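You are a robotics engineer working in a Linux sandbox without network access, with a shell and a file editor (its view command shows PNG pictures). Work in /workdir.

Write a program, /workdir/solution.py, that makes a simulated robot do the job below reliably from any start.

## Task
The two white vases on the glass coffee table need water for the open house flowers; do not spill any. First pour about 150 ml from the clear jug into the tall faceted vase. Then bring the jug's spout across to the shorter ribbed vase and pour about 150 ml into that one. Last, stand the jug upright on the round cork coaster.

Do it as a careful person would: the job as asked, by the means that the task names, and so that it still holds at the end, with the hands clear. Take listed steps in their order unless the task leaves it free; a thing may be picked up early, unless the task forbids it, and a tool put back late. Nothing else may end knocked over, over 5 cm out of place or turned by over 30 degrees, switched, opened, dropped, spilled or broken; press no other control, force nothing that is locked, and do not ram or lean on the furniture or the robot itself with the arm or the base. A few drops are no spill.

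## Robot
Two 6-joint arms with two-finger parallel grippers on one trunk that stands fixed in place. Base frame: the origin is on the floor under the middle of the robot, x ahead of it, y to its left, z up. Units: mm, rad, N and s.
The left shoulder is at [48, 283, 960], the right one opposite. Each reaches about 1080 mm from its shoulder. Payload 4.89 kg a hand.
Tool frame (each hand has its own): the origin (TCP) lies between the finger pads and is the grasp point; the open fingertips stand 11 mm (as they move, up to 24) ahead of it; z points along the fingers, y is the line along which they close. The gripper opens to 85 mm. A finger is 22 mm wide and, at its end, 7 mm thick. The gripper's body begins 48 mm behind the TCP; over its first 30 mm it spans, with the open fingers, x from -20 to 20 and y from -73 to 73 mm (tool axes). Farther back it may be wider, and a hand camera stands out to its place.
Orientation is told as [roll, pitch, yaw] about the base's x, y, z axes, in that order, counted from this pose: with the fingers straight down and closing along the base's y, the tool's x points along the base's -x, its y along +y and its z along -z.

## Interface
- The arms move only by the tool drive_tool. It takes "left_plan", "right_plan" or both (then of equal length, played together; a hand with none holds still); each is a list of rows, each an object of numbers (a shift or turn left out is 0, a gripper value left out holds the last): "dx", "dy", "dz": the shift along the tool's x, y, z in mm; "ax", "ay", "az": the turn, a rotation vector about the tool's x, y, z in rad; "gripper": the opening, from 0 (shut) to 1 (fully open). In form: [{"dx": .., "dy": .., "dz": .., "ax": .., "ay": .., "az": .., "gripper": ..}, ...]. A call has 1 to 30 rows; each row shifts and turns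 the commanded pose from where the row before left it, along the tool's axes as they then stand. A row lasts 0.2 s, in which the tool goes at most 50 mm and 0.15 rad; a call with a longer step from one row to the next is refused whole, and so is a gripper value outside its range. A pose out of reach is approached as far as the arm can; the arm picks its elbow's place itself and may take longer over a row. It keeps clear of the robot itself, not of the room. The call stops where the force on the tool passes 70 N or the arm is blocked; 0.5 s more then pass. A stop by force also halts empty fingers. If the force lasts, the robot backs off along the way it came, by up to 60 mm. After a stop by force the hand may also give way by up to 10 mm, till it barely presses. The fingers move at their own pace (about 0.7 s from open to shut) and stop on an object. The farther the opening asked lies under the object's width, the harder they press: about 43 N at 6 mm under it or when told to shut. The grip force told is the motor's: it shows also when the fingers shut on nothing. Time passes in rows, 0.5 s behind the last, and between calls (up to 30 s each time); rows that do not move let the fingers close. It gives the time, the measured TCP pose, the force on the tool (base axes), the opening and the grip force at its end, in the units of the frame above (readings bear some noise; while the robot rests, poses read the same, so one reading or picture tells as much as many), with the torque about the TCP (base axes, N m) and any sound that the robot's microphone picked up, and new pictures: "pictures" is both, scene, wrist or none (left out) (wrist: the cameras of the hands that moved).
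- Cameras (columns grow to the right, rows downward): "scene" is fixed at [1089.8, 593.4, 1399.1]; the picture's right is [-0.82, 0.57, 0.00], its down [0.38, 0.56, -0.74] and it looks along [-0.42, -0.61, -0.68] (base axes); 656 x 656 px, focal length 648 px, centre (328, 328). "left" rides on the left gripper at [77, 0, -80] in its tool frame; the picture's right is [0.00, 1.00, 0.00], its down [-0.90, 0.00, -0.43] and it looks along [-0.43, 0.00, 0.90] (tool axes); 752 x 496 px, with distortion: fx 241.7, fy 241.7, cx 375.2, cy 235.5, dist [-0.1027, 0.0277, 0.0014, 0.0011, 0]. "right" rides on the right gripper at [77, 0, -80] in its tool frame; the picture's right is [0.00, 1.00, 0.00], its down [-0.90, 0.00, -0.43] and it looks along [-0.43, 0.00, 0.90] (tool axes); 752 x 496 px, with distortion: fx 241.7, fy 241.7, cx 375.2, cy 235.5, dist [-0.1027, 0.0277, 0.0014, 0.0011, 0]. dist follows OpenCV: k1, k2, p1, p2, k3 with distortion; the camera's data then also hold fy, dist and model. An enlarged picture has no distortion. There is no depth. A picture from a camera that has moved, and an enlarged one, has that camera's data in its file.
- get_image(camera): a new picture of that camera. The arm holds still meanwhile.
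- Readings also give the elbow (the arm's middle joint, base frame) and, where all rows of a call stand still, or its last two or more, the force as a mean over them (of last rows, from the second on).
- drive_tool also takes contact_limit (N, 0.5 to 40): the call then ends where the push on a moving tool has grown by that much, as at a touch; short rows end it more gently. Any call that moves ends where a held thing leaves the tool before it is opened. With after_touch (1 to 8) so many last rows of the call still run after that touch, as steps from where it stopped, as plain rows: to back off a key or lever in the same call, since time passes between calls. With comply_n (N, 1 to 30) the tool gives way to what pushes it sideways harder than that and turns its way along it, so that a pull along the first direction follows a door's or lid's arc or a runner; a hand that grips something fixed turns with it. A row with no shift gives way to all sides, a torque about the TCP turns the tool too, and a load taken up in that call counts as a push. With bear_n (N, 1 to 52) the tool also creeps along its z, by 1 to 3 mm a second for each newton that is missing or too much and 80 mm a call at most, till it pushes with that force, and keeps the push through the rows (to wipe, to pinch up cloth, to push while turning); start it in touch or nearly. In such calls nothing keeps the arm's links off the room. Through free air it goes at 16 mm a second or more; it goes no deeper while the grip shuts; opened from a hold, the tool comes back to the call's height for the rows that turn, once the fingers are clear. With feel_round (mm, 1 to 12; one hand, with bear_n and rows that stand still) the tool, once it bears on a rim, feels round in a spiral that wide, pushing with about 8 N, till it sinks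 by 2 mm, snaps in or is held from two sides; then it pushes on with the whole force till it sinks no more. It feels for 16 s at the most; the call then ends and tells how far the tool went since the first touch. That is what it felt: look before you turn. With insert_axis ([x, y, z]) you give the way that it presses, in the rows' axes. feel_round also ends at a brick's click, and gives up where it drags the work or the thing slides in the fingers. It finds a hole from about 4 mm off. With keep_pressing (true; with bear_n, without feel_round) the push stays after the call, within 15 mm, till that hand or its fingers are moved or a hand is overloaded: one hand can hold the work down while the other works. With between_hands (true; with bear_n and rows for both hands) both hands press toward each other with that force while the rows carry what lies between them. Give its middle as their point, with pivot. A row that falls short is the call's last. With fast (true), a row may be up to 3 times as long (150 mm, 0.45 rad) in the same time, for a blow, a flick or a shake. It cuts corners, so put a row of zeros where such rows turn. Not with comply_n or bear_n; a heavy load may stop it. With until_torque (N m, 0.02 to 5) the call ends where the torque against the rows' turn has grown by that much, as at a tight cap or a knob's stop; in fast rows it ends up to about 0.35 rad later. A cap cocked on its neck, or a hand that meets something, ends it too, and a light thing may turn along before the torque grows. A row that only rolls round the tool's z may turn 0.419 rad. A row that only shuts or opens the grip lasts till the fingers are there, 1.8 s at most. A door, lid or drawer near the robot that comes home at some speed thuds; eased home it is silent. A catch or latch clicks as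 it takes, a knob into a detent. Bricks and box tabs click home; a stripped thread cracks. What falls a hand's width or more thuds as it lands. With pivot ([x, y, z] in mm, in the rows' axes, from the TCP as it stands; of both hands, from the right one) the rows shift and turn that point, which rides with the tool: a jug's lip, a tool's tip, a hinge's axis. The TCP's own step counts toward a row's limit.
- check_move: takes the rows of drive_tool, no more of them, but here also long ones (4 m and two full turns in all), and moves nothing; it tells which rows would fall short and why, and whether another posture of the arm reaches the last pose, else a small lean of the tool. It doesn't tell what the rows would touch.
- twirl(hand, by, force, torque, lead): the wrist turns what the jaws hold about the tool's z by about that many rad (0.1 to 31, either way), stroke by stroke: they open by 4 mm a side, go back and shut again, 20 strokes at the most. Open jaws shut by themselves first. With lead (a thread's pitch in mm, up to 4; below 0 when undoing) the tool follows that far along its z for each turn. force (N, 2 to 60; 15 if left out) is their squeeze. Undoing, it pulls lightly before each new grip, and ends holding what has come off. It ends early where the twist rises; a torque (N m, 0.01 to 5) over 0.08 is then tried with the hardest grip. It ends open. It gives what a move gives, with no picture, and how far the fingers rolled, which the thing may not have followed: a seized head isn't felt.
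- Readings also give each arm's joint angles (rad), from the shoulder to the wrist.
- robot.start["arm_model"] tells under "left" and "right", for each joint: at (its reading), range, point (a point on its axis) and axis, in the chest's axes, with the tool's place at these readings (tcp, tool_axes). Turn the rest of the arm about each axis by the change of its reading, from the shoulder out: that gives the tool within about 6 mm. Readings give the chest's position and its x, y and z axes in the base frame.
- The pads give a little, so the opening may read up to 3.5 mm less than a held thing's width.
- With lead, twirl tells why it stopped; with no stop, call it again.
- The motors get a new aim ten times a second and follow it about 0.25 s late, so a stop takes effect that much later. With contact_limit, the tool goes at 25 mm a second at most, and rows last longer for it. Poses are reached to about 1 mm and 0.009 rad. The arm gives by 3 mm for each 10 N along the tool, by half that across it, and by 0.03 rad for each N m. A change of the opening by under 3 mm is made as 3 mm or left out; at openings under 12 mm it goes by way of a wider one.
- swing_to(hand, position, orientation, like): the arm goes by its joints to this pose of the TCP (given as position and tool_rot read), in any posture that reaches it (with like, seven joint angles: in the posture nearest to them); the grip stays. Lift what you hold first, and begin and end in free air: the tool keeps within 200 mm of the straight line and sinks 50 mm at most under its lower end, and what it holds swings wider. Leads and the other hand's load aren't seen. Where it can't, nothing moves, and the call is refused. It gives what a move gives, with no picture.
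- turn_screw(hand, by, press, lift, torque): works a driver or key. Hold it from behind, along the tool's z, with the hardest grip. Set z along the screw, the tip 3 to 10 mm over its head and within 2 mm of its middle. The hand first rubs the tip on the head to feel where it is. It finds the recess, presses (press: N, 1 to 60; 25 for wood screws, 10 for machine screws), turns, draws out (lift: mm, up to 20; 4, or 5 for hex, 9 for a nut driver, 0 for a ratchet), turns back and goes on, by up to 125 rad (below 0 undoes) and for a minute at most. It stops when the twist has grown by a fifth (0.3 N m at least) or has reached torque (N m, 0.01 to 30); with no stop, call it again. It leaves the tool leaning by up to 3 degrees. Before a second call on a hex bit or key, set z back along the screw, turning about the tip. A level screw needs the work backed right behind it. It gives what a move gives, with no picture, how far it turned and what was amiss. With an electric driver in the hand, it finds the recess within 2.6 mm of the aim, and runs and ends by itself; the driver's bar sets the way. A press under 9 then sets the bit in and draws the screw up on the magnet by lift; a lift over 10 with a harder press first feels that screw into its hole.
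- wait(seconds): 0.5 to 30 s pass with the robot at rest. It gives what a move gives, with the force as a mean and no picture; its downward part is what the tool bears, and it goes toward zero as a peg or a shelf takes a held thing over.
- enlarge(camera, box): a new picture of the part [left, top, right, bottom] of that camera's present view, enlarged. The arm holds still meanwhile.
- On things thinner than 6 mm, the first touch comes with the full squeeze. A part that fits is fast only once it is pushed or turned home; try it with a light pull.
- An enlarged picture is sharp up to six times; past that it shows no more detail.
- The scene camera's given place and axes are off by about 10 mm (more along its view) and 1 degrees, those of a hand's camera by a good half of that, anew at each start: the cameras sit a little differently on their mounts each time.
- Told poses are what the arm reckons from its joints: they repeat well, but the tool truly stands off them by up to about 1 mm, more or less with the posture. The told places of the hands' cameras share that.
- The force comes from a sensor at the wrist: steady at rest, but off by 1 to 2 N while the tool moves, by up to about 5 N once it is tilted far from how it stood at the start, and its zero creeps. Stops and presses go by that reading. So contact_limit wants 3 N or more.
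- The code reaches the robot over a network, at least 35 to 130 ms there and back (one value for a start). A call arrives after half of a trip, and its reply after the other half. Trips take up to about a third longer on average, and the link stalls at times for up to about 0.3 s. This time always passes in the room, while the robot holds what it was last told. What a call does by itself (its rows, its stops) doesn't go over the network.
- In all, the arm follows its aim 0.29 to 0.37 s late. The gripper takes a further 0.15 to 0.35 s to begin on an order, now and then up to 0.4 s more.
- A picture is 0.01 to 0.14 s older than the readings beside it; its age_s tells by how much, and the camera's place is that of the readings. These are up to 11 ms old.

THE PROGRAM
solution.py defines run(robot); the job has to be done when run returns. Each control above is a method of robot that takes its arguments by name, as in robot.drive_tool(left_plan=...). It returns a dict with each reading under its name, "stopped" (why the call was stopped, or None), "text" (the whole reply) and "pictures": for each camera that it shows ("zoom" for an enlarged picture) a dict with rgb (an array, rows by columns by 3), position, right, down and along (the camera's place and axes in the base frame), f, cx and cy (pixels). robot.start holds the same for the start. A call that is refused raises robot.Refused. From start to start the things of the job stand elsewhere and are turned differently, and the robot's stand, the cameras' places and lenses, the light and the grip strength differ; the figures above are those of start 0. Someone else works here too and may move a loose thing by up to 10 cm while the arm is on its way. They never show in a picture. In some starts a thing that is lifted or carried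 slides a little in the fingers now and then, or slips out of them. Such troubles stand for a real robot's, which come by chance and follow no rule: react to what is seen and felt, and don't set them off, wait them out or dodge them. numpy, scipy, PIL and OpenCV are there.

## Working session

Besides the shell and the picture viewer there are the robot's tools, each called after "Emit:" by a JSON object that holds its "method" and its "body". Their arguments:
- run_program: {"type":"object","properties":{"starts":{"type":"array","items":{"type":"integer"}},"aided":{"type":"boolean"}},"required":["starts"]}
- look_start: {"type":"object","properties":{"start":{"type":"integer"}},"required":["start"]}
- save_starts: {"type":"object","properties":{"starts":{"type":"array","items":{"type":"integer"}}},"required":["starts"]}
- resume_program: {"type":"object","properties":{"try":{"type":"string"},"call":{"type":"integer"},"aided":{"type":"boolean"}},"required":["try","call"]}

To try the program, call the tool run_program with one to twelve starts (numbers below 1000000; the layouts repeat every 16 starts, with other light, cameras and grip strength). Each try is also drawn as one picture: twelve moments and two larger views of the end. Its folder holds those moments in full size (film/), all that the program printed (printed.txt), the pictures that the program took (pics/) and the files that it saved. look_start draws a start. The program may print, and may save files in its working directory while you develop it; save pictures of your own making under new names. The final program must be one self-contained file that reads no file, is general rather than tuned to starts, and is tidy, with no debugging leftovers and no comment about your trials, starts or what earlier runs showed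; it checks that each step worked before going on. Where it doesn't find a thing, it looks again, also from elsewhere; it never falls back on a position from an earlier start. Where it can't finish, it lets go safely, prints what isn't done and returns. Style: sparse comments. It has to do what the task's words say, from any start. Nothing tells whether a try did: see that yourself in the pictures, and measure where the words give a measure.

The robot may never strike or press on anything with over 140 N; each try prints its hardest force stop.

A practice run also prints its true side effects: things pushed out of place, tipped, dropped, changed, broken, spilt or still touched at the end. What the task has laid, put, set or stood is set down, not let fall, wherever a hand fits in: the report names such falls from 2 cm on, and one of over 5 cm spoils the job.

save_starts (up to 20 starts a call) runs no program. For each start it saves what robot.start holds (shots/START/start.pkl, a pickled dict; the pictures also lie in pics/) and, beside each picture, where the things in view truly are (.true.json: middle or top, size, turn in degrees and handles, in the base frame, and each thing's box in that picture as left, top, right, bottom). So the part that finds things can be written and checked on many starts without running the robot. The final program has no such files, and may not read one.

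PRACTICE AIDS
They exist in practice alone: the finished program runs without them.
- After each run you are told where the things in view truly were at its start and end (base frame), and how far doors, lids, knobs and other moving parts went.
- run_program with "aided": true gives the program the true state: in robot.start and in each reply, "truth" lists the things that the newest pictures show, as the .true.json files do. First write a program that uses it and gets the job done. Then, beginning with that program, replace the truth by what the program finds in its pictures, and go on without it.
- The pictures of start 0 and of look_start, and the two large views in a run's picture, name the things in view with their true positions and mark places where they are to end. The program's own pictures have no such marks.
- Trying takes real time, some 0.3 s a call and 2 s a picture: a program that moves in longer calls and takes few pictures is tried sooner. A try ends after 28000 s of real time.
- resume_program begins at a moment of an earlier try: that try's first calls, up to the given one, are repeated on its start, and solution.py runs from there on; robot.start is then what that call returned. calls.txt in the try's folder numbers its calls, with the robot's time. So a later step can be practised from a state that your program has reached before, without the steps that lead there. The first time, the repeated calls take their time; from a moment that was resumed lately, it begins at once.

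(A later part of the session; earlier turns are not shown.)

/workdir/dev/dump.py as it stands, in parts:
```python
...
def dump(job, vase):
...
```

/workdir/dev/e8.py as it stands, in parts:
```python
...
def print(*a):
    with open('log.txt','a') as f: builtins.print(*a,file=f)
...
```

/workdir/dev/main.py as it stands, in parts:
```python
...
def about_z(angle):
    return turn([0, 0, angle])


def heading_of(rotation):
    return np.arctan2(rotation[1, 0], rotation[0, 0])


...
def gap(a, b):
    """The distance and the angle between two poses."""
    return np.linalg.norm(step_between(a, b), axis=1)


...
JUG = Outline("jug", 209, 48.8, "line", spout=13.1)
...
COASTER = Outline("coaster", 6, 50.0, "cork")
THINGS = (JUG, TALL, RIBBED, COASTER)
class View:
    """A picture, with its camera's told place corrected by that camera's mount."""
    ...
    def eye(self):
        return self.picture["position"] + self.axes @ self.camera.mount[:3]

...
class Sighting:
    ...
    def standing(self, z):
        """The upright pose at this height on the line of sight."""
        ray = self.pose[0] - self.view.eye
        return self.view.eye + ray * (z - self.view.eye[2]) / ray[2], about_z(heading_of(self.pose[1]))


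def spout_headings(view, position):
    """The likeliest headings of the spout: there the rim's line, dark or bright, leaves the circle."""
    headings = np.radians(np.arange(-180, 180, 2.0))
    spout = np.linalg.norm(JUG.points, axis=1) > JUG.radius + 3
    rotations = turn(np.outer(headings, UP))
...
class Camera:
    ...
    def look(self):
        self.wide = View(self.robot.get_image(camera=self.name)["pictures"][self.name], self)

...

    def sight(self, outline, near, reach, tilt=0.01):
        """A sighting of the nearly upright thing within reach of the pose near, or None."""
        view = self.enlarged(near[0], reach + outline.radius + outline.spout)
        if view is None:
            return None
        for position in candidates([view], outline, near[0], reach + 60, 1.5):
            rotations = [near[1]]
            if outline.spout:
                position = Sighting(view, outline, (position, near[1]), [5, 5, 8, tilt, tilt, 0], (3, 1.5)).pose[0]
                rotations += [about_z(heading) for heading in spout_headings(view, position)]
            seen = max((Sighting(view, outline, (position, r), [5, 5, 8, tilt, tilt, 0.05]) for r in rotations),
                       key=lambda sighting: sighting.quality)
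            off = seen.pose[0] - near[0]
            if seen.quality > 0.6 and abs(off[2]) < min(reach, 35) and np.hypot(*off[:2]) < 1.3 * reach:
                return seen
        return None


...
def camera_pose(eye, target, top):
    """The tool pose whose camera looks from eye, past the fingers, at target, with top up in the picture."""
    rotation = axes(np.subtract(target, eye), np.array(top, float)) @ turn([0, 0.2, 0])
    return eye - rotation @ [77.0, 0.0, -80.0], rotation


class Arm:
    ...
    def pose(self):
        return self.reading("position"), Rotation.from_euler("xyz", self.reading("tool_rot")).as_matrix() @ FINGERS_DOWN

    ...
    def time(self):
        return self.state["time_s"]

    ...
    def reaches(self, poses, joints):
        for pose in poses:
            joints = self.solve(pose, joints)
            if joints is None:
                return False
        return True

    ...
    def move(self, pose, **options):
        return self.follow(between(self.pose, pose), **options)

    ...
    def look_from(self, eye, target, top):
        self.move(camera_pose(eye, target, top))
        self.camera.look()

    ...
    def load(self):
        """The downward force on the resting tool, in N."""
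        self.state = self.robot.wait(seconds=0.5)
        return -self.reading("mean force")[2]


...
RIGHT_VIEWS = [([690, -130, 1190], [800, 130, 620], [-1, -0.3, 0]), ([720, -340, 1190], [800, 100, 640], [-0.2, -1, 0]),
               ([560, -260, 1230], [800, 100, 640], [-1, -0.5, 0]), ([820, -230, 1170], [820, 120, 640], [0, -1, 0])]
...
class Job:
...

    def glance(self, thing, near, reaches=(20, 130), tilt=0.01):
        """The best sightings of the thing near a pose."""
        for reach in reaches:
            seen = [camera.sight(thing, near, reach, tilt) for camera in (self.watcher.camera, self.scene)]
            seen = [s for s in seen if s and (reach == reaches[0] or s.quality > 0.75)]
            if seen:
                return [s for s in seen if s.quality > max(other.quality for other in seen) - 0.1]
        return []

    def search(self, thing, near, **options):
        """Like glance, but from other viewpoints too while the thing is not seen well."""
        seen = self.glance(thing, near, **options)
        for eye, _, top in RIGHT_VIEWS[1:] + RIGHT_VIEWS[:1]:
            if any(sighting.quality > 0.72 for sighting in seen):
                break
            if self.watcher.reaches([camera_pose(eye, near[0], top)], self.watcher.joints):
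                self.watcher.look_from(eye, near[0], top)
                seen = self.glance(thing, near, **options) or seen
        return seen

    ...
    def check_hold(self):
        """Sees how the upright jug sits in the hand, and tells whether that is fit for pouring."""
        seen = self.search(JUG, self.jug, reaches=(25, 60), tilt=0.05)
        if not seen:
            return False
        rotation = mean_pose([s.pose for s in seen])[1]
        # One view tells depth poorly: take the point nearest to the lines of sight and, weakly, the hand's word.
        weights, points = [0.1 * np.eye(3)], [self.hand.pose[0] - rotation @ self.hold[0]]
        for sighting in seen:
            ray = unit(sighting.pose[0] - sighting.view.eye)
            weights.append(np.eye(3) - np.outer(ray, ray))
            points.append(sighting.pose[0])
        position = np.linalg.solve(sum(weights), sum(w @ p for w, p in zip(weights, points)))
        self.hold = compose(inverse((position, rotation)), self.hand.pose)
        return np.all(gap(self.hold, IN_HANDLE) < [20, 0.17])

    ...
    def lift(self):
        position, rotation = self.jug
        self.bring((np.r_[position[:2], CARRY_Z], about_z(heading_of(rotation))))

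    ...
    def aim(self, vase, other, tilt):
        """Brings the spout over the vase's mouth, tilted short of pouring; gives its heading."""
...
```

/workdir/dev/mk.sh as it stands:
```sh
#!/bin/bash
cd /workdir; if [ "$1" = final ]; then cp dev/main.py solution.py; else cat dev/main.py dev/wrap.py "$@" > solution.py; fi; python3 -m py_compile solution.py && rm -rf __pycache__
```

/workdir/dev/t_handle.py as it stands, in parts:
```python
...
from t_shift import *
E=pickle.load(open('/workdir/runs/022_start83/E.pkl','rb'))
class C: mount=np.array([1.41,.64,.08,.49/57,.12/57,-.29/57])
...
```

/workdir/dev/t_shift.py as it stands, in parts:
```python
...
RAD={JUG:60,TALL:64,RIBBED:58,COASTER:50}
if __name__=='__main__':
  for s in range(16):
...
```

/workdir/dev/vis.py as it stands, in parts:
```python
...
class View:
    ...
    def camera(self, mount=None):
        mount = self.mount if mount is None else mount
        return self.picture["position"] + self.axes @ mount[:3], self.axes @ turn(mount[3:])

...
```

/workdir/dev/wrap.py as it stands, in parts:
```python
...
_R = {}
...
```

View /tmp/m.png

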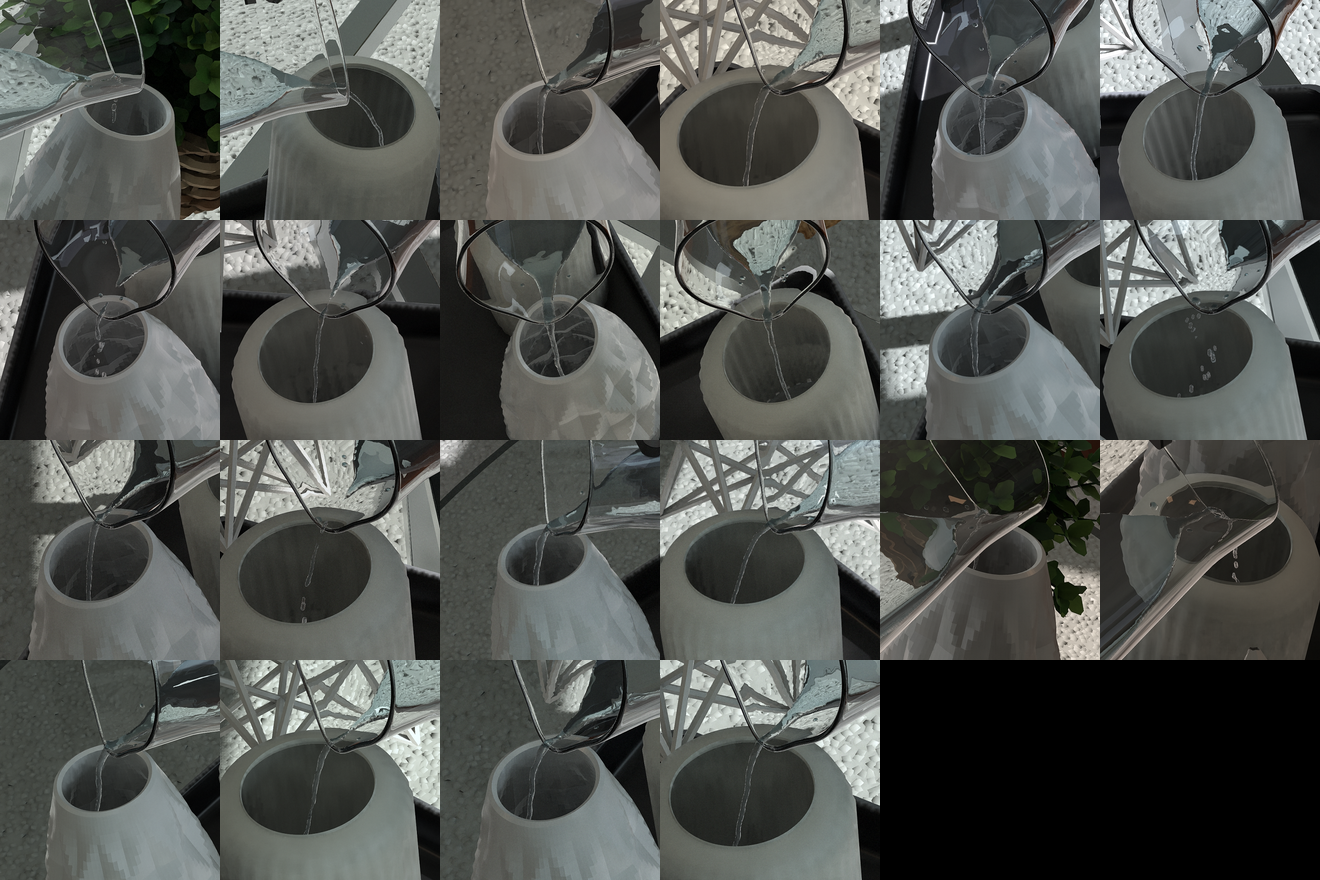

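```bash
cd /workdir; cat > dev/t_stats.py <<'E'
import glob,re,sys,numpy as np
rows=[]
for f in sorted(sum((glob.glob(f'runs/{p}*/log.txt') for p in sys.argv[1:]),[])):
    log=open(f).read()
    if 'place' not in log: continue
    for l in log[log.index('place'):].splitlines():
        m=re.match(r'\s+sight (\w+) (jug|tall f|ribbed|coaste) (\S+) (.*)',l)
        if not m: continue
        n=[float(v) for v in re.findall(r'-?\d+\.?\d*',m[4])]
        rows.append((m[2],m[1],float(m[3]),*((n[0],np.hypot(n[4],n[5]),n[3]) if n else (0,np.nan,np.nan)),f[5:-8]))
for o in ('tall f','ribbed','coaste'):
    for lo,hi in ((0,.01),(.6,.65),(.65,.7),(.7,.75),(.75,.8),(.8,.9),(.9,1.1)):
        e=np.array([r[4] for r in rows if r[0]==o and lo<=r[3]<hi])
        print(o,lo,len(e),np.sort(e)[-6:].round(1) if lo else '')
E
python3 dev/t_stats.py 01[2-8] 021 023 024
```

```text
tall f 0 41 
tall f 0.6 6 [0.4 0.6 1.5 1.8 3.4 8.1]
tall f 0.65 4 [0.1 0.9 1.2 2.5]
tall f 0.7 4 [1.4 2.1 2.6 5.3]
tall f 0.75 14 [1.9 2.3 2.5 2.6 2.7 3.4]
tall f 0.8 8 [0.2 0.4 0.9 0.9 1.3 1.3]
tall f 0.9 153 [1.7 1.7 3.8 3.8 3.8 3.8]
ribbed 0 39 
ribbed 0.6 6 [0.4 0.5 0.7 1.2 1.4 2.6]
ribbed 0.65 4 [0.3 0.4 1.2 1.2]
ribbed 0.7 14 [1.5 1.6 2.3 2.3 2.5 2.8]
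ribbed 0.75 18 [1.1 1.2 1.3 1.5 1.5 1.7]
ribbed 0.8 40 [1.5 1.6 1.6 1.7 1.7 3.5]
ribbed 0.9 127 [1.7 1.8 2.1 2.2 3.8 3.8]
coaste 0 133 
coaste 0.6 17 [ 2.1  2.5  2.8  2.9  9.4 13.1]
coaste 0.65 15 [0.6 2.  3.  3.4 4.6 8.8]
coaste 0.7 12 [0.5 2.  2.6 4.  4.3 4.5]
coaste 0.75 14 [3.1 3.3 3.4 3.7 4.1 4.7]
coaste 0.8 12 [0.3 0.4 0.4 0.5 1.  3.3]
coaste 0.9 73 [1.  1.  1.7 1.7 2.1 2.1]
```

```bash
cd /workdir; python3 - <<'E'
import pickle
E=pickle.load(open('runs/022_start83/E.pkl','rb'))
for t,p,tr in E: print(t,[x['name'] for x in tr or []])
s=open('dev/main.py').read()
def rep(a,b):
    global s
    assert s.count(a)==1,(a,s.count(a)); s=s.replace(a,b)
rep('''    def sight(self, outline, near, reach, tilt=0.01):
        """A sighting of the nearly upright thing within reach of the pose near, or None."""
''','''    def sight(self, outline, near, reach, held=False):
        """A sighting of the nearly upright thing within reach of the pose near, or None."""
        tilt, swivel = (0.05, 0.45) if held else (0.01, np.inf)
''')
rep('''                rotations += [about_z(heading) for heading in spout_headings(view, position)]
''','''                rotations += [r for r in map(about_z, spout_headings(view, position))
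                              if gap((position, r), near)[1] < swivel]
''')
rep('''    def glance(self, thing, near, reaches=(20, 130), tilt=0.01):
        """The best sightings of the thing near a pose."""
        for reach in reaches:
            seen = [camera.sight(thing, near, reach, tilt) for camera in (self.watcher.camera, self.scene)]
            seen = [s for s in seen if s and (reach == reaches[0] or s.quality > 0.75)]
            if seen:
                return [s for s in seen if s.quality > max(other.quality for other in seen) - 0.1]
        return []

    def search(self, thing, near, **options):
        """Like glance, but from other viewpoints too while the thing is not seen well."""
        seen = self.glance(thing, near, **options)
''','''    def glance(self, thing, near, held=False):
        """The best sighting of the thing near a pose, and those that are nearly as good and agree with it."""
        for reach, quality in ((25, 0.6), (60 if held else 130, 0.75)):
            seen = [camera.sight(thing, near, reach, held) for camera in (self.watcher.camera, self.scene)]
            seen = sorted((s for s in seen if s and s.quality > quality), key=lambda s: -s.quality)
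            if seen:
                return [s for s in seen if s.quality > seen[0].quality - 0.1 and s.agrees_with(seen[0], near[0][2])]
        return []

    def search(self, thing, near, held=False):
        """Like glance, but from other viewpoints too while the thing is not seen well."""
        seen = self.glance(thing, near, held)
''')
rep("seen = self.glance(thing, near, **options) or seen","seen = self.glance(thing, near, held) or seen")
rep("seen = self.search(JUG, self.jug, reaches=(25, 60), tilt=0.05)","seen = self.search(JUG, self.jug, held=True)")
rep('''about_z(heading_of(self.pose[1]))


''','''about_z(heading_of(self.pose[1]))

    def agrees_with(self, other, z):
        return np.all(gap(self.standing(z), other.standing(z)) < [25, 0.15])


''')
open('dev/main.py','w').write(s)
E
cat > dev/rec.py <<'E'


# records every sighting with its truth; no water is poured; extra views are taken
_en = Camera.enlarged; _si = Camera.sight; _se = Job.search
_R['D'] = []; _R['rng'] = np.random.default_rng()
class Rec:
    def __init__(self, r): self.r = r
    def __getattr__(self, k): return getattr(self.r, k)
    def enlarge(self, **k):
        r = self.r.enlarge(**k); _R['last'] = r; return r
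def sight(self, outline, near, reach, held=False):
    if not isinstance(self.robot, Rec): self.robot = Rec(self.robot)
    _R['last'] = None; s = _si(self, outline, near, reach, held); r = _R['last']
    if r:
        pic = dict(r['pictures']['zoom']); pic['rgb'] = cv2.imencode('.png', pic['rgb'])[1]
        T = r.get('truth') or []
        if not any(outline.name in t['name'] for t in T): T = T + self.robot.get_image(camera='left')['truth'] if outline is JUG and _R['job'].places else T
        _R['D'].append(dict(o=outline.name, cam=self.name, mount=self.mount.copy(), near=near, reach=reach, held=held, pic=pic, truth=T,
                            surveyed=bool(_R['job'].places), got=s and (s.pose, s.quality), hand=_R['job'].hand.pose))
    return s
def search(self, thing, near, held=False):
    seen = _se(self, thing, near, held)
    if thing is JUG and _R['rng'].random() < .5:
        back = self.watcher.pose; eye, _, top = RIGHT_VIEWS[_R['rng'].integers(4)]
        self.scene.sight(thing, near, 60 if held else 130, held)
        if self.watcher.reaches([camera_pose(eye, near[0], top)], self.watcher.joints):
            self.watcher.look_from(eye, near[0], top); self.watcher.camera.sight(thing, near, 25, held)
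            self.watcher.move(back); self.watcher.camera.look()
    return seen
def pour(self, vase, other):
    h = self.aim(vase, other, 55); self.tilt(vase, h, 55, 0); self.lift()
Camera.sight = sight; Job.search = search; Job.pour = pour
_run2 = run
def run(robot):
    _run2(robot); j = _R['job']
    pickle.dump((_R['D'], {c.name: c.mount for c in (j.hand.camera, j.watcher.camera, j.scene)}), open('D.pkl', 'wb'))
E
dev/mk.sh dev/rec.py
```

```text
backed ['water jug', 'tall faceted vase', 'ribbed vase', 'coaster', 'boxwood sprigs', 'potted boxwood', 'coaster', 'glass coffee table', 'grey tray']
backedz ['water jug', 'tall faceted vase', 'ribbed vase', 'coaster', 'boxwood sprigs', 'potted boxwood', 'coaster', 'glass coffee table', 'grey tray']
far ['water jug', 'tall faceted vase', 'ribbed vase', 'coaster', 'coaster', 'boxwood sprigs', 'potted boxwood', 'glass coffee table', 'grey tray']
farz ['water jug', 'tall faceted vase', 'ribbed vase', 'coaster', 'coaster', 'boxwood sprigs', 'potted boxwood', 'glass coffee table', 'grey tray']
high ['water jug', 'tall faceted vase', 'ribbed vase', 'coaster', 'boxwood sprigs']
highz ['water jug', 'tall faceted vase', 'ribbed vase', 'coaster', 'boxwood sprigs']
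highall ['water jug', 'tall faceted vase', 'ribbed vase', 'coaster', 'boxwood sprigs']
scene ['water jug', 'tall faceted vase', 'ribbed vase', 'coaster', 'boxwood sprigs']
```

Emit:
{"method": "run_program", "body": {"starts": [115,99,131,147,96,116,119,135,60,61,62,63], "aided": true}}

```text
start 115: the program ran to its end; ended at 213 s after 153 calls; force stops 0; side effects: none; picture: runs/025_start115/film.png
truly, at the start (base frame, mm): water jug middle [601.0, 449.0, 565.0], turned 102.0 degrees; tall faceted vase middle [924.0, 157.0, 603.0], turned 6.0 degrees; ribbed vase middle [773.0, 76.0, 561.0], turned -90.0 degrees; coaster top [555.0, 28.0, 466.0], turned 17.0 degrees
truly, at the end (base frame, mm): water jug middle [540.0, 8.0, 571.0], turned -124.0 degrees; tall faceted vase middle [924.0, 157.0, 603.0], turned 6.0 degrees; ribbed vase middle [773.0, 76.0, 561.0], turned -90.0 degrees; coaster middle [555.0, 27.0, 463.0], turned 17.0 degrees
truly, parts that move: boxwood sprigs turns from -10 (shut) to 10 (open) degrees: 0 at the start, 0 to 0.2 on the way, 0.2 at the end
The jug stands on the coaster.

start 99: the program ran to its end; ended at 218 s after 154 calls; force stops 0; side effects: none; picture: runs/025_start99/film.png
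truly, at the start (base frame, mm): water jug middle [601.0, 449.0, 565.0], turned 102.0 degrees; tall faceted vase middle [924.0, 157.0, 603.0], turned 6.0 degrees; ribbed vase middle [773.0, 76.0, 561.0], turned -90.0 degrees; coaster top [555.0, 28.0, 466.0], turned 17.0 degrees
truly, at the end (base frame, mm): water jug middle [542.0, 11.0, 571.0], turned -135.0 degrees; tall faceted vase middle [924.0, 157.0, 603.0], turned 6.0 degrees; ribbed vase middle [773.0, 76.0, 561.0], turned -90.0 degrees
truly, parts that move: boxwood sprigs turns from -10 (shut) to 10 (open) degrees: 0 at the start, 0 to 0.2 on the way, 0.2 at the end
The jug stands on the coaster.

start 131: the program ran to its end; ended at 207 s after 146 calls; force stops 0; side effects: none; picture: runs/025_start131/film.png
truly, at the start (base frame, mm): water jug middle [601.0, 449.0, 565.0], turned 102.0 degrees; tall faceted vase middle [924.0, 157.0, 603.0], turned 6.0 degrees; ribbed vase middle [773.0, 76.0, 561.0], turned -90.0 degrees; coaster top [555.0, 28.0, 466.0], turned 17.0 degrees
truly, at the end (base frame, mm): water jug middle [541.0, 10.0, 571.0], turned -135.0 degrees; tall faceted vase middle [924.0, 157.0, 603.0], turned 6.0 degrees; ribbed vase middle [773.0, 76.0, 561.0], turned -90.0 degrees
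truly, parts that move: boxwood sprigs turns from -10 (shut) to 10 (open) degrees: 0 at the start, 0 to 0.2 on the way, 0.2 at the end
The jug stands on the coaster.

start 147: the program ran to its end; ended at 239 s after 160 calls; force stops 0; side effects: none; picture: runs/025_start147/film.png
truly, at the start (base frame, mm): water jug middle [601.0, 449.0, 565.0], turned 102.0 degrees; tall faceted vase middle [924.0, 157.0, 603.0], turned 6.0 degrees; ribbed vase middle [773.0, 76.0, 561.0], turned -90.0 degrees; coaster top [555.0, 28.0, 466.0], turned 17.0 degrees
truly, at the end (base frame, mm): water jug middle [542.0, 10.0, 571.0], turned -126.0 degrees; tall faceted vase middle [924.0, 157.0, 603.0], turned 6.0 degrees; ribbed vase middle [773.0, 76.0, 561.0], turned -90.0 degrees; coaster middle [555.0, 28.0, 463.0], turned 17.0 degrees
truly, parts that move: boxwood sprigs turns from -10 (shut) to 10 (open) degrees: 0 at the start, 0 to 0.2 on the way, 0.2 at the end
The jug stands on the coaster.

start 96: the program ran to its end; ended at 236 s after 162 calls; force stops 0; side effects: none; picture: runs/025_start96/film.png
truly, at the start (base frame, mm): water jug middle [696.0, 327.0, 565.0], turned 97.0 degrees; tall faceted vase middle [1017.0, 91.0, 603.0], turned -90.0 degrees; ribbed vase middle [987.0, -44.0, 561.0], turned -91.0 degrees; coaster top [717.0, 78.0, 466.0], turned 179.0 degrees
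truly, at the end (base frame, mm): water jug middle [702.0, 58.0, 571.0], turned -125.0 degrees; tall faceted vase middle [1017.0, 91.0, 603.0], turned -90.0 degrees; ribbed vase middle [987.0, -44.0, 561.0], turned -91.0 degrees; coaster top [717.0, 78.0, 466.0], turned 179.0 degrees; coaster middle [717.0, 78.0, 463.0], turned 179.0 degrees
truly, parts that move: boxwood sprigs turns from -10 (shut) to 10 (open) degrees: 0 at the start, 0 to 0.2 on the way, 0.2 at the end
The jug stands on the coaster.

start 116: the program ran to its end; ended at 226 s after 148 calls; force stops 0; side effects: none; picture: runs/025_start116/film.png
truly, at the start (base frame, mm): water jug middle [706.0, 233.0, 565.0], turned 6.0 degrees; tall faceted vase middle [1017.0, 13.0, 603.0], turned -90.0 degrees; ribbed vase middle [922.0, -98.0, 561.0], turned -90.0 degrees; coaster top [708.0, -285.0, 466.0], turned -177.0 degrees
truly, at the end (base frame, mm): water jug middle [698.0, -300.0, 571.0], turned -123.0 degrees; tall faceted vase middle [1017.0, 13.0, 603.0], turned -90.0 degrees; ribbed vase middle [922.0, -98.0, 561.0], turned -90.0 degrees; coaster top [708.0, -286.0, 466.0], turned -176.0 degrees; coaster middle [708.0, -286.0, 463.0], turned -176.0 degrees
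truly, parts that move: boxwood sprigs turns from -10 (shut) to 10 (open) degrees: 0 at the start, 0 to 0.2 on the way, 0.2 at the end
The jug stands on the coaster.

start 119: the program ran to its end; ended at 196 s after 140 calls; force stops 0; side effects: none; picture: runs/025_start119/film.png
truly, at the start (base frame, mm): water jug middle [778.0, 315.0, 565.0], turned -17.0 degrees; tall faceted vase middle [1045.0, 82.0, 603.0], turned -168.0 degrees; ribbed vase middle [918.0, -67.0, 561.0], turned -179.0 degrees; coaster top [698.0, -184.0, 466.0], turned 114.0 degrees
truly, at the end (base frame, mm): water jug middle [685.0, -202.0, 571.0], turned -124.0 degrees; tall faceted vase middle [1045.0, 82.0, 603.0], turned -168.0 degrees; ribbed vase middle [918.0, -67.0, 561.0], turned -179.0 degrees
truly, parts that move: boxwood sprigs turns from -10 (shut) to 10 (open) degrees: 0 at the start, 0 to 0.2 on the way, 0.2 at the end
The jug stands on the coaster.

start 135: the program ran to its end; ended at 197 s after 151 calls; force stops 0; side effects: none; picture: runs/025_start135/film.png
truly, at the start (base frame, mm): water jug middle [778.0, 315.0, 565.0], turned -17.0 degrees; tall faceted vase middle [1045.0, 82.0, 603.0], turned -168.0 degrees; ribbed vase middle [918.0, -67.0, 561.0], turned -179.0 degrees; coaster top [698.0, -184.0, 466.0], turned 114.0 degrees
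truly, at the end (base frame, mm): water jug middle [684.0, -204.0, 571.0], turned -125.0 degrees; tall faceted vase middle [1045.0, 82.0, 603.0], turned -168.0 degrees; ribbed vase middle [918.0, -67.0, 561.0], turned -179.0 degrees; coaster middle [699.0, -184.0, 463.0], turned 114.0 degrees
truly, parts that move: boxwood sprigs turns from -10 (shut) to 10 (open) degrees: 0 at the start, 0 to 0.2 on the way, 0.2 at the end
The jug stands on the coaster.

start 60: the program ran to its end; ended at 165 s after 128 calls; force stops 0; side effects: none; picture: runs/025_start60/film.png
truly, at the start (base frame, mm): water jug middle [727.0, 206.0, 565.0], turned -90.0 degrees; tall faceted vase middle [1014.0, 187.0, 603.0], turned -90.0 degrees; ribbed vase middle [919.0, 76.0, 561.0], turned -90.0 degrees; coaster top [707.0, -69.0, 466.0], turned 3.0 degrees
truly, at the end (base frame, mm): water jug middle [696.0, -92.0, 571.0], turned -125.0 degrees; tall faceted vase middle [1014.0, 187.0, 603.0], turned -90.0 degrees; ribbed vase middle [919.0, 76.0, 561.0], turned -90.0 degrees
truly, parts that move: boxwood sprigs turns from -10 (shut) to 10 (open) degrees: 0 at the start, 0 to 0.2 on the way, 0.2 at the end
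The jug stands on the coaster.

start 61: the program ran to its end; ended at 186 s after 140 calls; force stops 0; side effects: none; picture: runs/025_start61/film.png
truly, at the start (base frame, mm): water jug middle [752.0, 391.0, 565.0], turned -106.0 degrees; tall faceted vase middle [1017.0, 138.0, 603.0], turned -90.0 degrees; ribbed vase middle [922.0, 27.0, 561.0], turned -90.0 degrees; coaster top [709.0, -57.0, 466.0], turned 3.0 degrees
truly, at the end (base frame, mm): water jug middle [696.0, -75.0, 571.0], turned -125.0 degrees; tall faceted vase middle [1017.0, 138.0, 603.0], turned -90.0 degrees; ribbed vase middle [922.0, 27.0, 561.0], turned -90.0 degrees
truly, parts that move: boxwood sprigs turns from -10 (shut) to 10 (open) degrees: 0 at the start, 0 to 0.1 on the way, 0.1 at the end
The jug stands on the coaster.

start 62: the program ran to its end; ended at 192 s after 157 calls; force stops 0; side effects: none; picture: runs/025_start62/film.png
truly, at the start (base frame, mm): water jug middle [734.0, 156.0, 565.0], turned -90.0 degrees; tall faceted vase middle [1021.0, 137.0, 603.0], turned -90.0 degrees; ribbed vase middle [926.0, 26.0, 561.0], turned -90.0 degrees; coaster top [703.0, -7.0, 466.0], turned -108.0 degrees
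truly, at the end (base frame, mm): water jug middle [690.0, -27.0, 571.0], turned -126.0 degrees; tall faceted vase middle [1021.0, 137.0, 603.0], turned -90.0 degrees; ribbed vase middle [926.0, 26.0, 561.0], turned -90.0 degrees; coaster middle [703.0, -6.0, 463.0], turned -108.0 degrees
truly, parts that move: boxwood sprigs turns from -10 (shut) to 10 (open) degrees: 0 at the start, 0 to 0.1 on the way, 0.1 at the end
The jug stands on the coaster.

start 63: the program ran to its end; ended at 192 s after 146 calls; force stops 0; side effects: none; picture: runs/025_start63/film.png
truly, at the start (base frame, mm): water jug middle [639.0, 256.0, 565.0], turned -90.0 degrees; tall faceted vase middle [937.0, 264.0, 603.0], turned 176.0 degrees; ribbed vase middle [831.0, 126.0, 561.0], turned -90.0 degrees; coaster top [609.0, 60.0, 466.0], turned -90.0 degrees
truly, at the end (base frame, mm): water jug middle [636.0, 258.0, 565.0], turned -87.0 degrees; tall faceted vase middle [937.0, 264.0, 603.0], turned 176.0 degrees; ribbed vase middle [831.0, 126.0, 561.0], turned -90.0 degrees; coaster top [609.0, 60.0, 466.0], turned -90.0 degrees; coaster middle [609.0, 60.0, 463.0], turned -90.0 degrees
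truly, parts that move: boxwood sprigs turns from -10 (shut) to 10 (open) degrees: 0 at the start, 0 to 0.1 on the way, 0.1 at the end
Stopped: could not get the spout over the tall faceted vase. Not done: pour into the tall faceted vase; pour into the ribbed vase; stand the jug on the coaster.
```

```bash
cd /workdir; grep -v "^ w" runs/025_start63/log.txt | sed 's/the force on the tool changed.*tool got//' | cut -c1-200 | sed -n '/^calib/,$p' | head -70; grep -E "^MOVED" runs/025*/log.txt | cut -c1-100
```

```text
calib 0.6 {'jug': 'lrlr', 'tall': 'lrlr', 'ribb': 'lrslr', 'coas': 'lrslr'} [-2.28 -6.2  -1.97 -0.4   0.38 -0.14] [-0.32 -0.25 11.95  0.47  0.48  0.14] [14.77 -1.66  1.82  0.26 -0.    0.82]
place jug [639.4 279.3 670.5] [ 0.  0. 90.] ERR [ 0.38 -1.21  1.53] -0.0
place tall faceted vase [936.9 263.  741.9] [ 0.   0.  -4.3] ERR [-0.09 -1.04  0.9 ] 
place ribbed vase [830.7 125.4 657.9] [ 0.   0.  -3.4] ERR [-0.29 -0.64  0.93] 
place coaster [608.9  59.4 465.3] [0.  0.  3.4] ERR [-0.08 -0.55 -0.7 ] 
grip 27.1 14 14.5 [-4.  -1.8  1.4]
   sight right jug 25 0.92 [ 0.2  -0.36  0.6 ] [0.1  0.35] [ 0.2 -0.2 90.6]
   sight scene jug 25 0.8 [ -7.43   7.05 -14.4 ] [ 5.26 -3.65] [ 0.7  0.5 91.2]
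   sight left jug 20 0.96 [-0.63  0.05 -1.86] [-2.23 -1.64] [-0.9 -0.9 89.8]
CLOSE [-1.11 -0.82  0.  ] ERR jug frame [-1.2 -0.4  1.5] [ 0.  0. -0.] -> [-2.   0.7  1.5] [ 0.   0.  -0.1]
   sight right jug 25 0.92 [1.31 0.51 0.79] [1.19 1.45] [ 0.1 -0.3 90.6]
   sight scene jug 25 0.79 [ -5.38   7.07 -13.33] [ 6.36 -2.85] [ 0.6  0.6 91.4]
   sight scene jug 130 0.82 [ -4.18   5.89 -11.46] [ 5.93 -2.64] [ 0.4  0.3 91. ]
   sight right jug 25 0.92 [ 1.37 -0.34  1.48] [1.13 1.42] [ 0.  -0.2 90.6]
   sight scene jug 25 0.78 [ -5.52   7.15 -13.46] [ 6.33 -2.86] [ 0.7  0.6 91.5]
grip 51.3 85 73.6 [-3.7  0.6 -2.1]
   sight right jug 25 0.89 [ 1.47 -0.76 -0.19] [ 1.51 -1.  ] [ 0.1  3.1 89.5]
   sight scene jug 25 0.82 [ -1.91   3.38 -10.29] [ 7.63 -4.72] [ 0.2  3.7 88.8]
   sight scene jug 60 0.82 [ -2.35   3.74 -10.59] [ 7.48 -4.6 ] [ 0.3  3.6 88.6]
hold 57.8 [ 0.7 -1.9 -3.5] [ 0.2  1.1 -0.7] open 73.6
heading 40.0
   sight right tall f 25 0.93 [ 1.76  4.87 -3.47] [0.07 0.22] [ 0.1 -0.1 -4.3]
   sight scene tall f 25 0.81 [  4.91 -14.88  12.22] [-1.21 -5.08] [-3.9  1.5 -4.6]
   sight right ribbed 25 0.94 [-0.46 -2.81  3.23] [ 0.21 -0.02] [-2.8  0.7 -3.5]
   sight scene ribbed 25 0.86 [-2.85  2.12 -3.08] [-1.03  0.55] [-0.4  0.6 -3.4]
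   sight right jug 25 NONE
   sight scene jug 25 0.91 [-0.15  1.24 -1.84] [ 1.69 -0.33] [-0.9  1.6 38.5]
hold 71.6 [ 1.7 -2.  -4.7] [-0.7  2.6 -2.1] open 73.6
   sight right tall f 25 0.92 [ 2.    5.25 -3.77] [0.17 0.19] [ 0.1 -0.1 -4.3]
   sight scene tall f 25 0.97 [ -8.76   9.36 -18.1 ] [ 0.26 -5.16] [-0.7  0.1 -4.5]
   sight right tall f 25 NONE
   sight scene tall f 25 0.96 [ -8.71   9.26 -17.99] [ 0.26 -5.17] [-0.7  0.1 -4.4]
MOVED tall faceted vase [937.2 257.8 741.9] [ 0.   0.  -4.4]
heading 40.0
   sight right tall f 25 0.94 [ 1.61 10.09 -3.53] [-0.1   5.36] [ 0.1 -0.1 -4.4]
   sight scene tall f 25 0.77 [ 4.75 -9.87 12.39] [-1.46  0.07] [-4.   1.5 -4.6]
MOVED tall faceted vase [937.1 263.2 741.9] [ 0.   0.  -4.4]
   sight right ribbed 25 0.96 [-0.38 -2.88  3.38] [0.32 0.05] [-2.9  0.6 -3.5]
   sight scene ribbed 25 0.82 [-2.77  2.04 -2.93] [-1.03  0.54] [-0.5  0.6 -3.4]
heading 40.0
   sight right tall f 25 0.93 [ 1.58  4.7  -3.42] [-0.08  0.11] [ 0.1 -0.1 -4.4]
   sight scene tall f 25 0.78 [  4.82 -15.16  12.36] [-1.37 -5.25] [-4.   1.5 -4.6]
   sight right ribbed 25 0.94 [-0.46 -2.67  3.06] [ 0.18 -0.02] [-2.8  0.6 -3.5]
   sight scene ribbed 25 0.87 [-2.73  1.98 -2.83] [-1.04  0.53] [-0.5  0.6 -3.4]
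   sight right jug 25 NONE
   sight scene jug 25 0.9 [-1.04  0.68 -1.07] [ 0.03 -0.23] [ 0.2  0.3 39.3]
   sight scene jug 60 0.89 [-0.82  0.31 -0.61] [-0.2  -0.22] [ 0.1  0.4 39.7]
   sight right jug 25 0.88 [-1.64 -1.4   3.55] [0.96 3.1 ] [ 0.9 -1.3 40.1]
hold 96.1 [ 1.6 -2.5 -4.5] [-0.7  2.8 -2.7] open 73.6
   sight right tall f 25 0.91 [ 1.48  4.25 -3.23] [-0.09 -0.08] [ 0.  -0.1 -4.4]
   sight scene tall f 25 0.98 [ -8.76   8.9  -17.77] [ 0.1  -5.35] [-0.7  0.1 -4.6]
   sight right tall f 25 NONE
   sight scene tall f 25 0.98 [ -8.81   8.98 -17.88] [ 0.1  -5.36] [-0.7  0.1 -4.6]
MOVED tall faceted vase [937.2 257.8 741.9] [ 0.   0.  -4.6]
heading 40.0
   sight right tall f 25 0.92 [ 1.48  9.93 -3.45] [-0.2   5.31] [ 0.1 -0.1 -4.6]
   sight scene tall f 25 0.78 [ 4.76 -9.89 12.42] [-1.46  0.07] [-4.   1.5 -4.8]
MOVED tall faceted vase [937.  263.1 741.9] [ 0.   0.  -4.6]
   sight right ribbed 25 0.92 [-0.43 -2.74  2.88] [ 0.17 -0.26] [-2.9  0.6 -3.5]
   sight scene ribbed 25 0.84 [-2.73  2.01 -2.88] [-1.02  0.53] [-0.4  0.6 -3.4]
heading 40.0
   sight right tall f 25 0.93 [ 1.5   4.21 -3.18] [-0.05 -0.05] [ 0.  -0.1 -4.6]
   sight scene tall f 25 0.77 [  4.84 -15.    12.19] [-1.27 -5.22] [-4.   1.5 -4.8]
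   sight right ribbed 25 0.91 [-0.44 -2.86  2.9 ] [ 0.17 -0.35] [-3.   0.6 -3.5]
   sight scene ribbed 25 0.88 [-3.25  2.48 -3.77] [-1.01  0.56] [-0.4  0.7 -3.4]
   sight right jug 25 NONE
   sight scene jug 25 0.89 [-0.31  0.11 -1.34] [ 1.04 -1.04] [-0.3  0.1 39.7]
   sight scene jug 60 0.9 [-0.45  0.02 -1.29] [ 0.84 -1.08] [-0.3  0.2 40.1]
   sight right jug 25 NONE
hold 129.5 [ 1.6 -3.5 -4.8] [-0.6  2.7 -3.2] open 73.6
runs/025_start115/log.txt:MOVED jug [609.3 425.6 669.5] [ 0.   0.  95.1]
runs/025_start116/log.txt:MOVED jug [680.8 231.6 670.1] [  0.    0.  105.5]
runs/025_start116/log.txt:MOVED jug [ 710.  -277.2  675.2] [ 0.   0.  54.6]
runs/025_start119/log.txt:MOVED jug [755.7 323.8 669.4] [  0.    0.  106.1]
runs/025_start131/log.txt:MOVED jug [610.8 427.8 668.7] [ 0.   0.  95.1]
runs/025_start135/log.txt:MOVED jug [755.  318.4 670.1] [  0.    0.  105.8]
runs/025_start135/log.txt:MOVED tall faceted vase [1043.8   75.8  741.9] [0.  0.  3.4]
runs/025_start147/log.txt:MOVED jug [614.  421.5 668.7] [ 0.   0.  93.6]
runs/025_start60/log.txt:MOVED coaster [700.2 -54.6 465.3] [0.  0.  3.9]
runs/025_start63/log.txt:MOVED tall faceted vase [937.2 257.8 741.9] [ 0.   0.  -4.4]
runs/025_start63/log.txt:MOVED tall faceted vase [937.1 263.2 741.9] [ 0.   0.  -4.4]
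runs/025_start63/log.txt:MOVED tall faceted vase [937.2 257.8 741.9] [ 0.   0.  -4.6]
runs/025_start63/log.txt:MOVED tall faceted vase [937.  263.1 741.9] [ 0.   0.  -4.6]
runs/025_start63/log.txt:MOVED tall faceted vase [937.2 257.8 741.9] [ 0.   0.  -4.6]
runs/025_start96/log.txt:MOVED jug [701.5 300.7 669.6] [ 0.   0.  55.1]
runs/025_start96/log.txt:MOVED coaster [712.4  75.9 464.9] [0.  0.  1.9]
runs/025_start99/log.txt:MOVED jug [613.7 427.9 669.1] [ 0.   0.  95.1]
runs/025_start99/log.txt:MOVED ribbed vase [769.4  90.9 657.4] [ 0.   0.  -3.3]
runs/025_start99/log.txt:MOVED ribbed vase [774.4  77.  657.4] [ 0.   0.  -3.4]
```

```bash
cd /workdir; nproc; cat > dev/t_det.py <<'E'
"""usage: t_det.py tag which [old=>new ...]; reruns sight() on all recorded views"""
import sys,pickle,glob,os,time as T
os.environ['OMP_NUM_THREADS']=os.environ['OPENBLAS_NUM_THREADS']='1'
src=open('/workdir/dev/main.py').read()
for a in sys.argv[3:]:
    x,y=a.split('=>'); assert x in src,x; src=src.replace(x,y)
exec(src); cv2.setNumThreads(1)
np.set_printoptions(precision=2,suppress=True,linewidth=200)
O={o.name:o for o in THINGS}
def truth(d):
    o=O[d['o']]
    for t in d['truth']:
        if o is JUG and t['name']=='water jug':
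            R=about_z(np.radians(t['yaw']+180)); return np.array(t['centre'])+R@[24.5,0,104],R
        if o is COASTER and t['name']=='coaster': return np.r_[t['centre'][:2],o.z] if 'centre' in t else np.array(t['top']),np.eye(3)
        if t['name']==o.name: return np.r_[t['centre'][:2],o.z],np.eye(3)
def load():
    S=[]
    for f in sorted(glob.glob('/workdir/runs/*/D.pkl')):
        D,M=pickle.load(open(f,'rb'))
        for i,d in enumerate(D):
            d['id']=f.split('/')[-2][1:].replace('_start','s')+':%d'%i; d['true']=truth(d); d['final']=M[d['cam']]
            if d['true'] is not None and np.linalg.norm(d['true'][0]-d['near'][0])<40: S.append(d)
    return S
def view(d):
    cam=Camera.__new__(Camera); cam.mount=d['final']; cam.name=d['cam']; pic=dict(d['pic']); pic['rgb']=cv2.imdecode(pic['rgb'],1)
    v=View(pic,cam); cam.enlarged=lambda *a:v; return cam,v
def one(k):
    d=S[k]; cam,v=view(d); o=O[d['o']]; p,R=d['true']; rng=np.random.default_rng(k); out=[]
    near=d['near'] if d['held'] else (p+np.r_[rng.uniform(-8,8,2),0],about_z(rng.uniform(.5,5.8))@R)
    s=cam.sight(o,near,d['reach'],d['held'])
    if s is None: return 0,np.nan,np.nan
    q=s.standing(p[2]); return s.quality,np.linalg.norm(q[0]-p),np.degrees(heading_of(R.T@q[1])) if o.spout else 0
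if __name__=='__main__':
    from multiprocessing import Pool
    S=[d for d in load() if (d['o']=='jug')==(sys.argv[2]=='jug')]; t0=T.time()
    with Pool() as P: o=np.array(P.map(one,range(len(S)),4))
    pickle.dump(([d['id'] for d in S],o),open(f'/tmp/det_{sys.argv[1]}.pkl','wb'))
    for name,m in [((c,h),np.array([d['cam']==c and d['held']==h for d in S])) for c in('left','right','scene') for h in(False,True)]:
        if not m.any(): continue
        ok=m&(o[:,0]>0); bad=ok&((o[:,1]>12)|(abs(o[:,2])>6)); g=ok&~bad
        print(sys.argv[1],name,'n',m.sum(),'none',(m&~ok).sum(),'bad',bad.sum(),'q',np.percentile(o[g,0],[5,25,50]),'pos',np.percentile(o[g,1],[50,90,100]),'head',np.percentile(abs(o[g,2]),[50,90,100]))
        for i in np.where(bad)[0]: print('      ',S[i]['id'],S[i]['o'][:4],S[i]['reach'],o[i])
    print('none:',' '.join(S[i]['id']+S[i]['cam'][0] for i in np.where(o[:,0]==0)[0]),'| %.0f s'%(T.time()-t0))
E
python3 dev/t_det.py base jug; python3 dev/t_det.py baseo other | cut -c1-400
```

```text
2Traceback (most recent call last):
  File "/workdir/dev/t_det.py", line 36, in <module>
    S=[d for d in load() if (d['o']=='jug')==(sys.argv[2]=='jug')]; t0=T.time()
                  ~~~~^^
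  File "/workdir/dev/t_det.py", line 22, in load
    d['id']=f.split('/')[-2][1:].replace('_start','s')+':%d'%i; d['true']=truth(d); d['final']=M[d['cam']]
    ~^^^^^^
TypeError: 'str' object does not support item assignment
Traceback (most recent call last):
  File "/workdir/dev/t_det.py", line 36, in <module>
    S=[d for d in load() if (d['o']=='jug')==(sys.argv[2]=='jug')]; t0=T.time()
                  ~~~~^^
  File "/workdir/dev/t_det.py", line 22, in load
    d['id']=f.split('/')[-2][1:].replace('_start','s')+':%d'%i; d['true']=truth(d); d['final']=M[d['cam']]
    ~^^^^^^
TypeError: 'str' object does not support item assignment
```

```bash
cd /workdir; sed -i "s#glob.glob('/workdir/runs/\*/D.pkl')#glob.glob('/workdir/runs/0[2-9][5-9]*/D.pkl')+glob.glob('/workdir/runs/0[3-9][0-4]*/D.pkl')#" dev/t_det.py; python3 dev/t_det.py base jug; python3 dev/t_det.py baseo other | cut -c1-400
```

```text
base ('left', False) n 36 none 1 bad 0 q [0.72 0.9  0.93] pos [1.82 3.39 4.79] head [0.37 0.66 1.03]
base ('right', False) n 113 none 0 bad 0 q [0.82 0.88 0.91] pos [1.4  3.62 4.83] head [0.47 1.22 4.11]
base ('right', True) n 79 none 19 bad 0 q [0.72 0.85 0.91] pos [2.59 5.24 6.84] head [0.55 2.77 5.1 ]
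base ('scene', False) n 109 none 9 bad 10 q [0.73 0.83 0.88] pos [3.16 6.78 8.71] head [0.94 1.77 4.2 ]
       25s115:27 jug 130 [0.72 8.05 6.48]
       25s116:20 jug 25 [  0.7    4.6  -23.33]
       25s116:27 jug 130 [ 0.65  5.68 12.52]
       25s116:32 jug 130 [  0.63 181.57  45.69]
       25s135:2 jug 84.0 [ 0.65 21.81 -1.12]
       25s135:21 jug 25 [ 0.72 15.01  2.2 ]
       25s135:25 jug 25 [  0.68  14.87 146.34]
       25s135:29 jug 130 [ 0.75 15.24  4.66]
       25s135:32 jug 25 [ 0.74 15.59  1.14]
       25s135:33 jug 130 [  0.73  13.96 146.49]
base ('scene', True) n 81 none 15 bad 1 q [0.75 0.82 0.88] pos [ 3.97  8.64 11.61] head [0.82 1.94 3.48]
       25s147:68 jug 60 [ 0.68 66.93  5.63]
none: 25s115:31s 25s115:41r 25s115:42s 25s115:43r 25s115:45r 25s115:46s 25s115:47r 25s115:75s 25s116:67s 25s131:12l 25s131:43r 25s135:23s 25s135:28s 25s135:36s 25s147:47r 25s60:37r 25s60:40r 25s61:39r 25s62:39r 25s62:40s 25s62:41r 25s62:42s 25s62:43r 25s62:44s 25s62:45r 25s62:46s 25s62:48s 25s62:50s 25s62:51s 25s62:52r 25s62:62s 25s62:70s 25s62:76s 25s62:77s 25s63:35r 25s63:49r 25s63:65r 25s63:68r 25s96:2s 25s96:34s 25s96:36s 25s96:37s 25s96:44s 25s99:52r | 20 s
baseo ('left', False) n 72 none 0 bad 0 q [0.89 0.98 1.  ] pos [1.64 3.41 4.98] head [0. 0. 0.]
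baseo ('right', False) n 228 none 61 bad 0 q [0.64 0.8  0.93] pos [1.71 2.97 5.17] head [0. 0. 0.]
baseo ('scene', False) n 198 none 38 bad 2 q [0.73 0.82 0.94] pos [1.94 4.92 5.71] head [0. 0. 0.]
       25s99:43 ribb 25 [ 0.67 15.29  0.  ]
       25s99:47 ribb 25 [ 0.63 17.77  0.  ]
none: 25s115:39r 25s115:53r 25s115:63r 25s115:69r 25s115:70s 25s115:71r 25s115:72s 25s115:77r 25s115:78s 25s115:79r 25s115:80s 25s116:40r 25s116:42r 25s116:48r 25s116:52r 25s116:60r 25s116:65s 25s116:66s 25s116:68s 25s116:69s 25s119:37r 25s119:43r 25s119:57r 25s119:63r 25s119:67r 25s119:68s 25s119:69r 25s119:70s 25s131:39r 25s131:40s 25s131:41r 25s131:42s 25s131:65r 25s131:66s 25s131:67r 25s131:68
```

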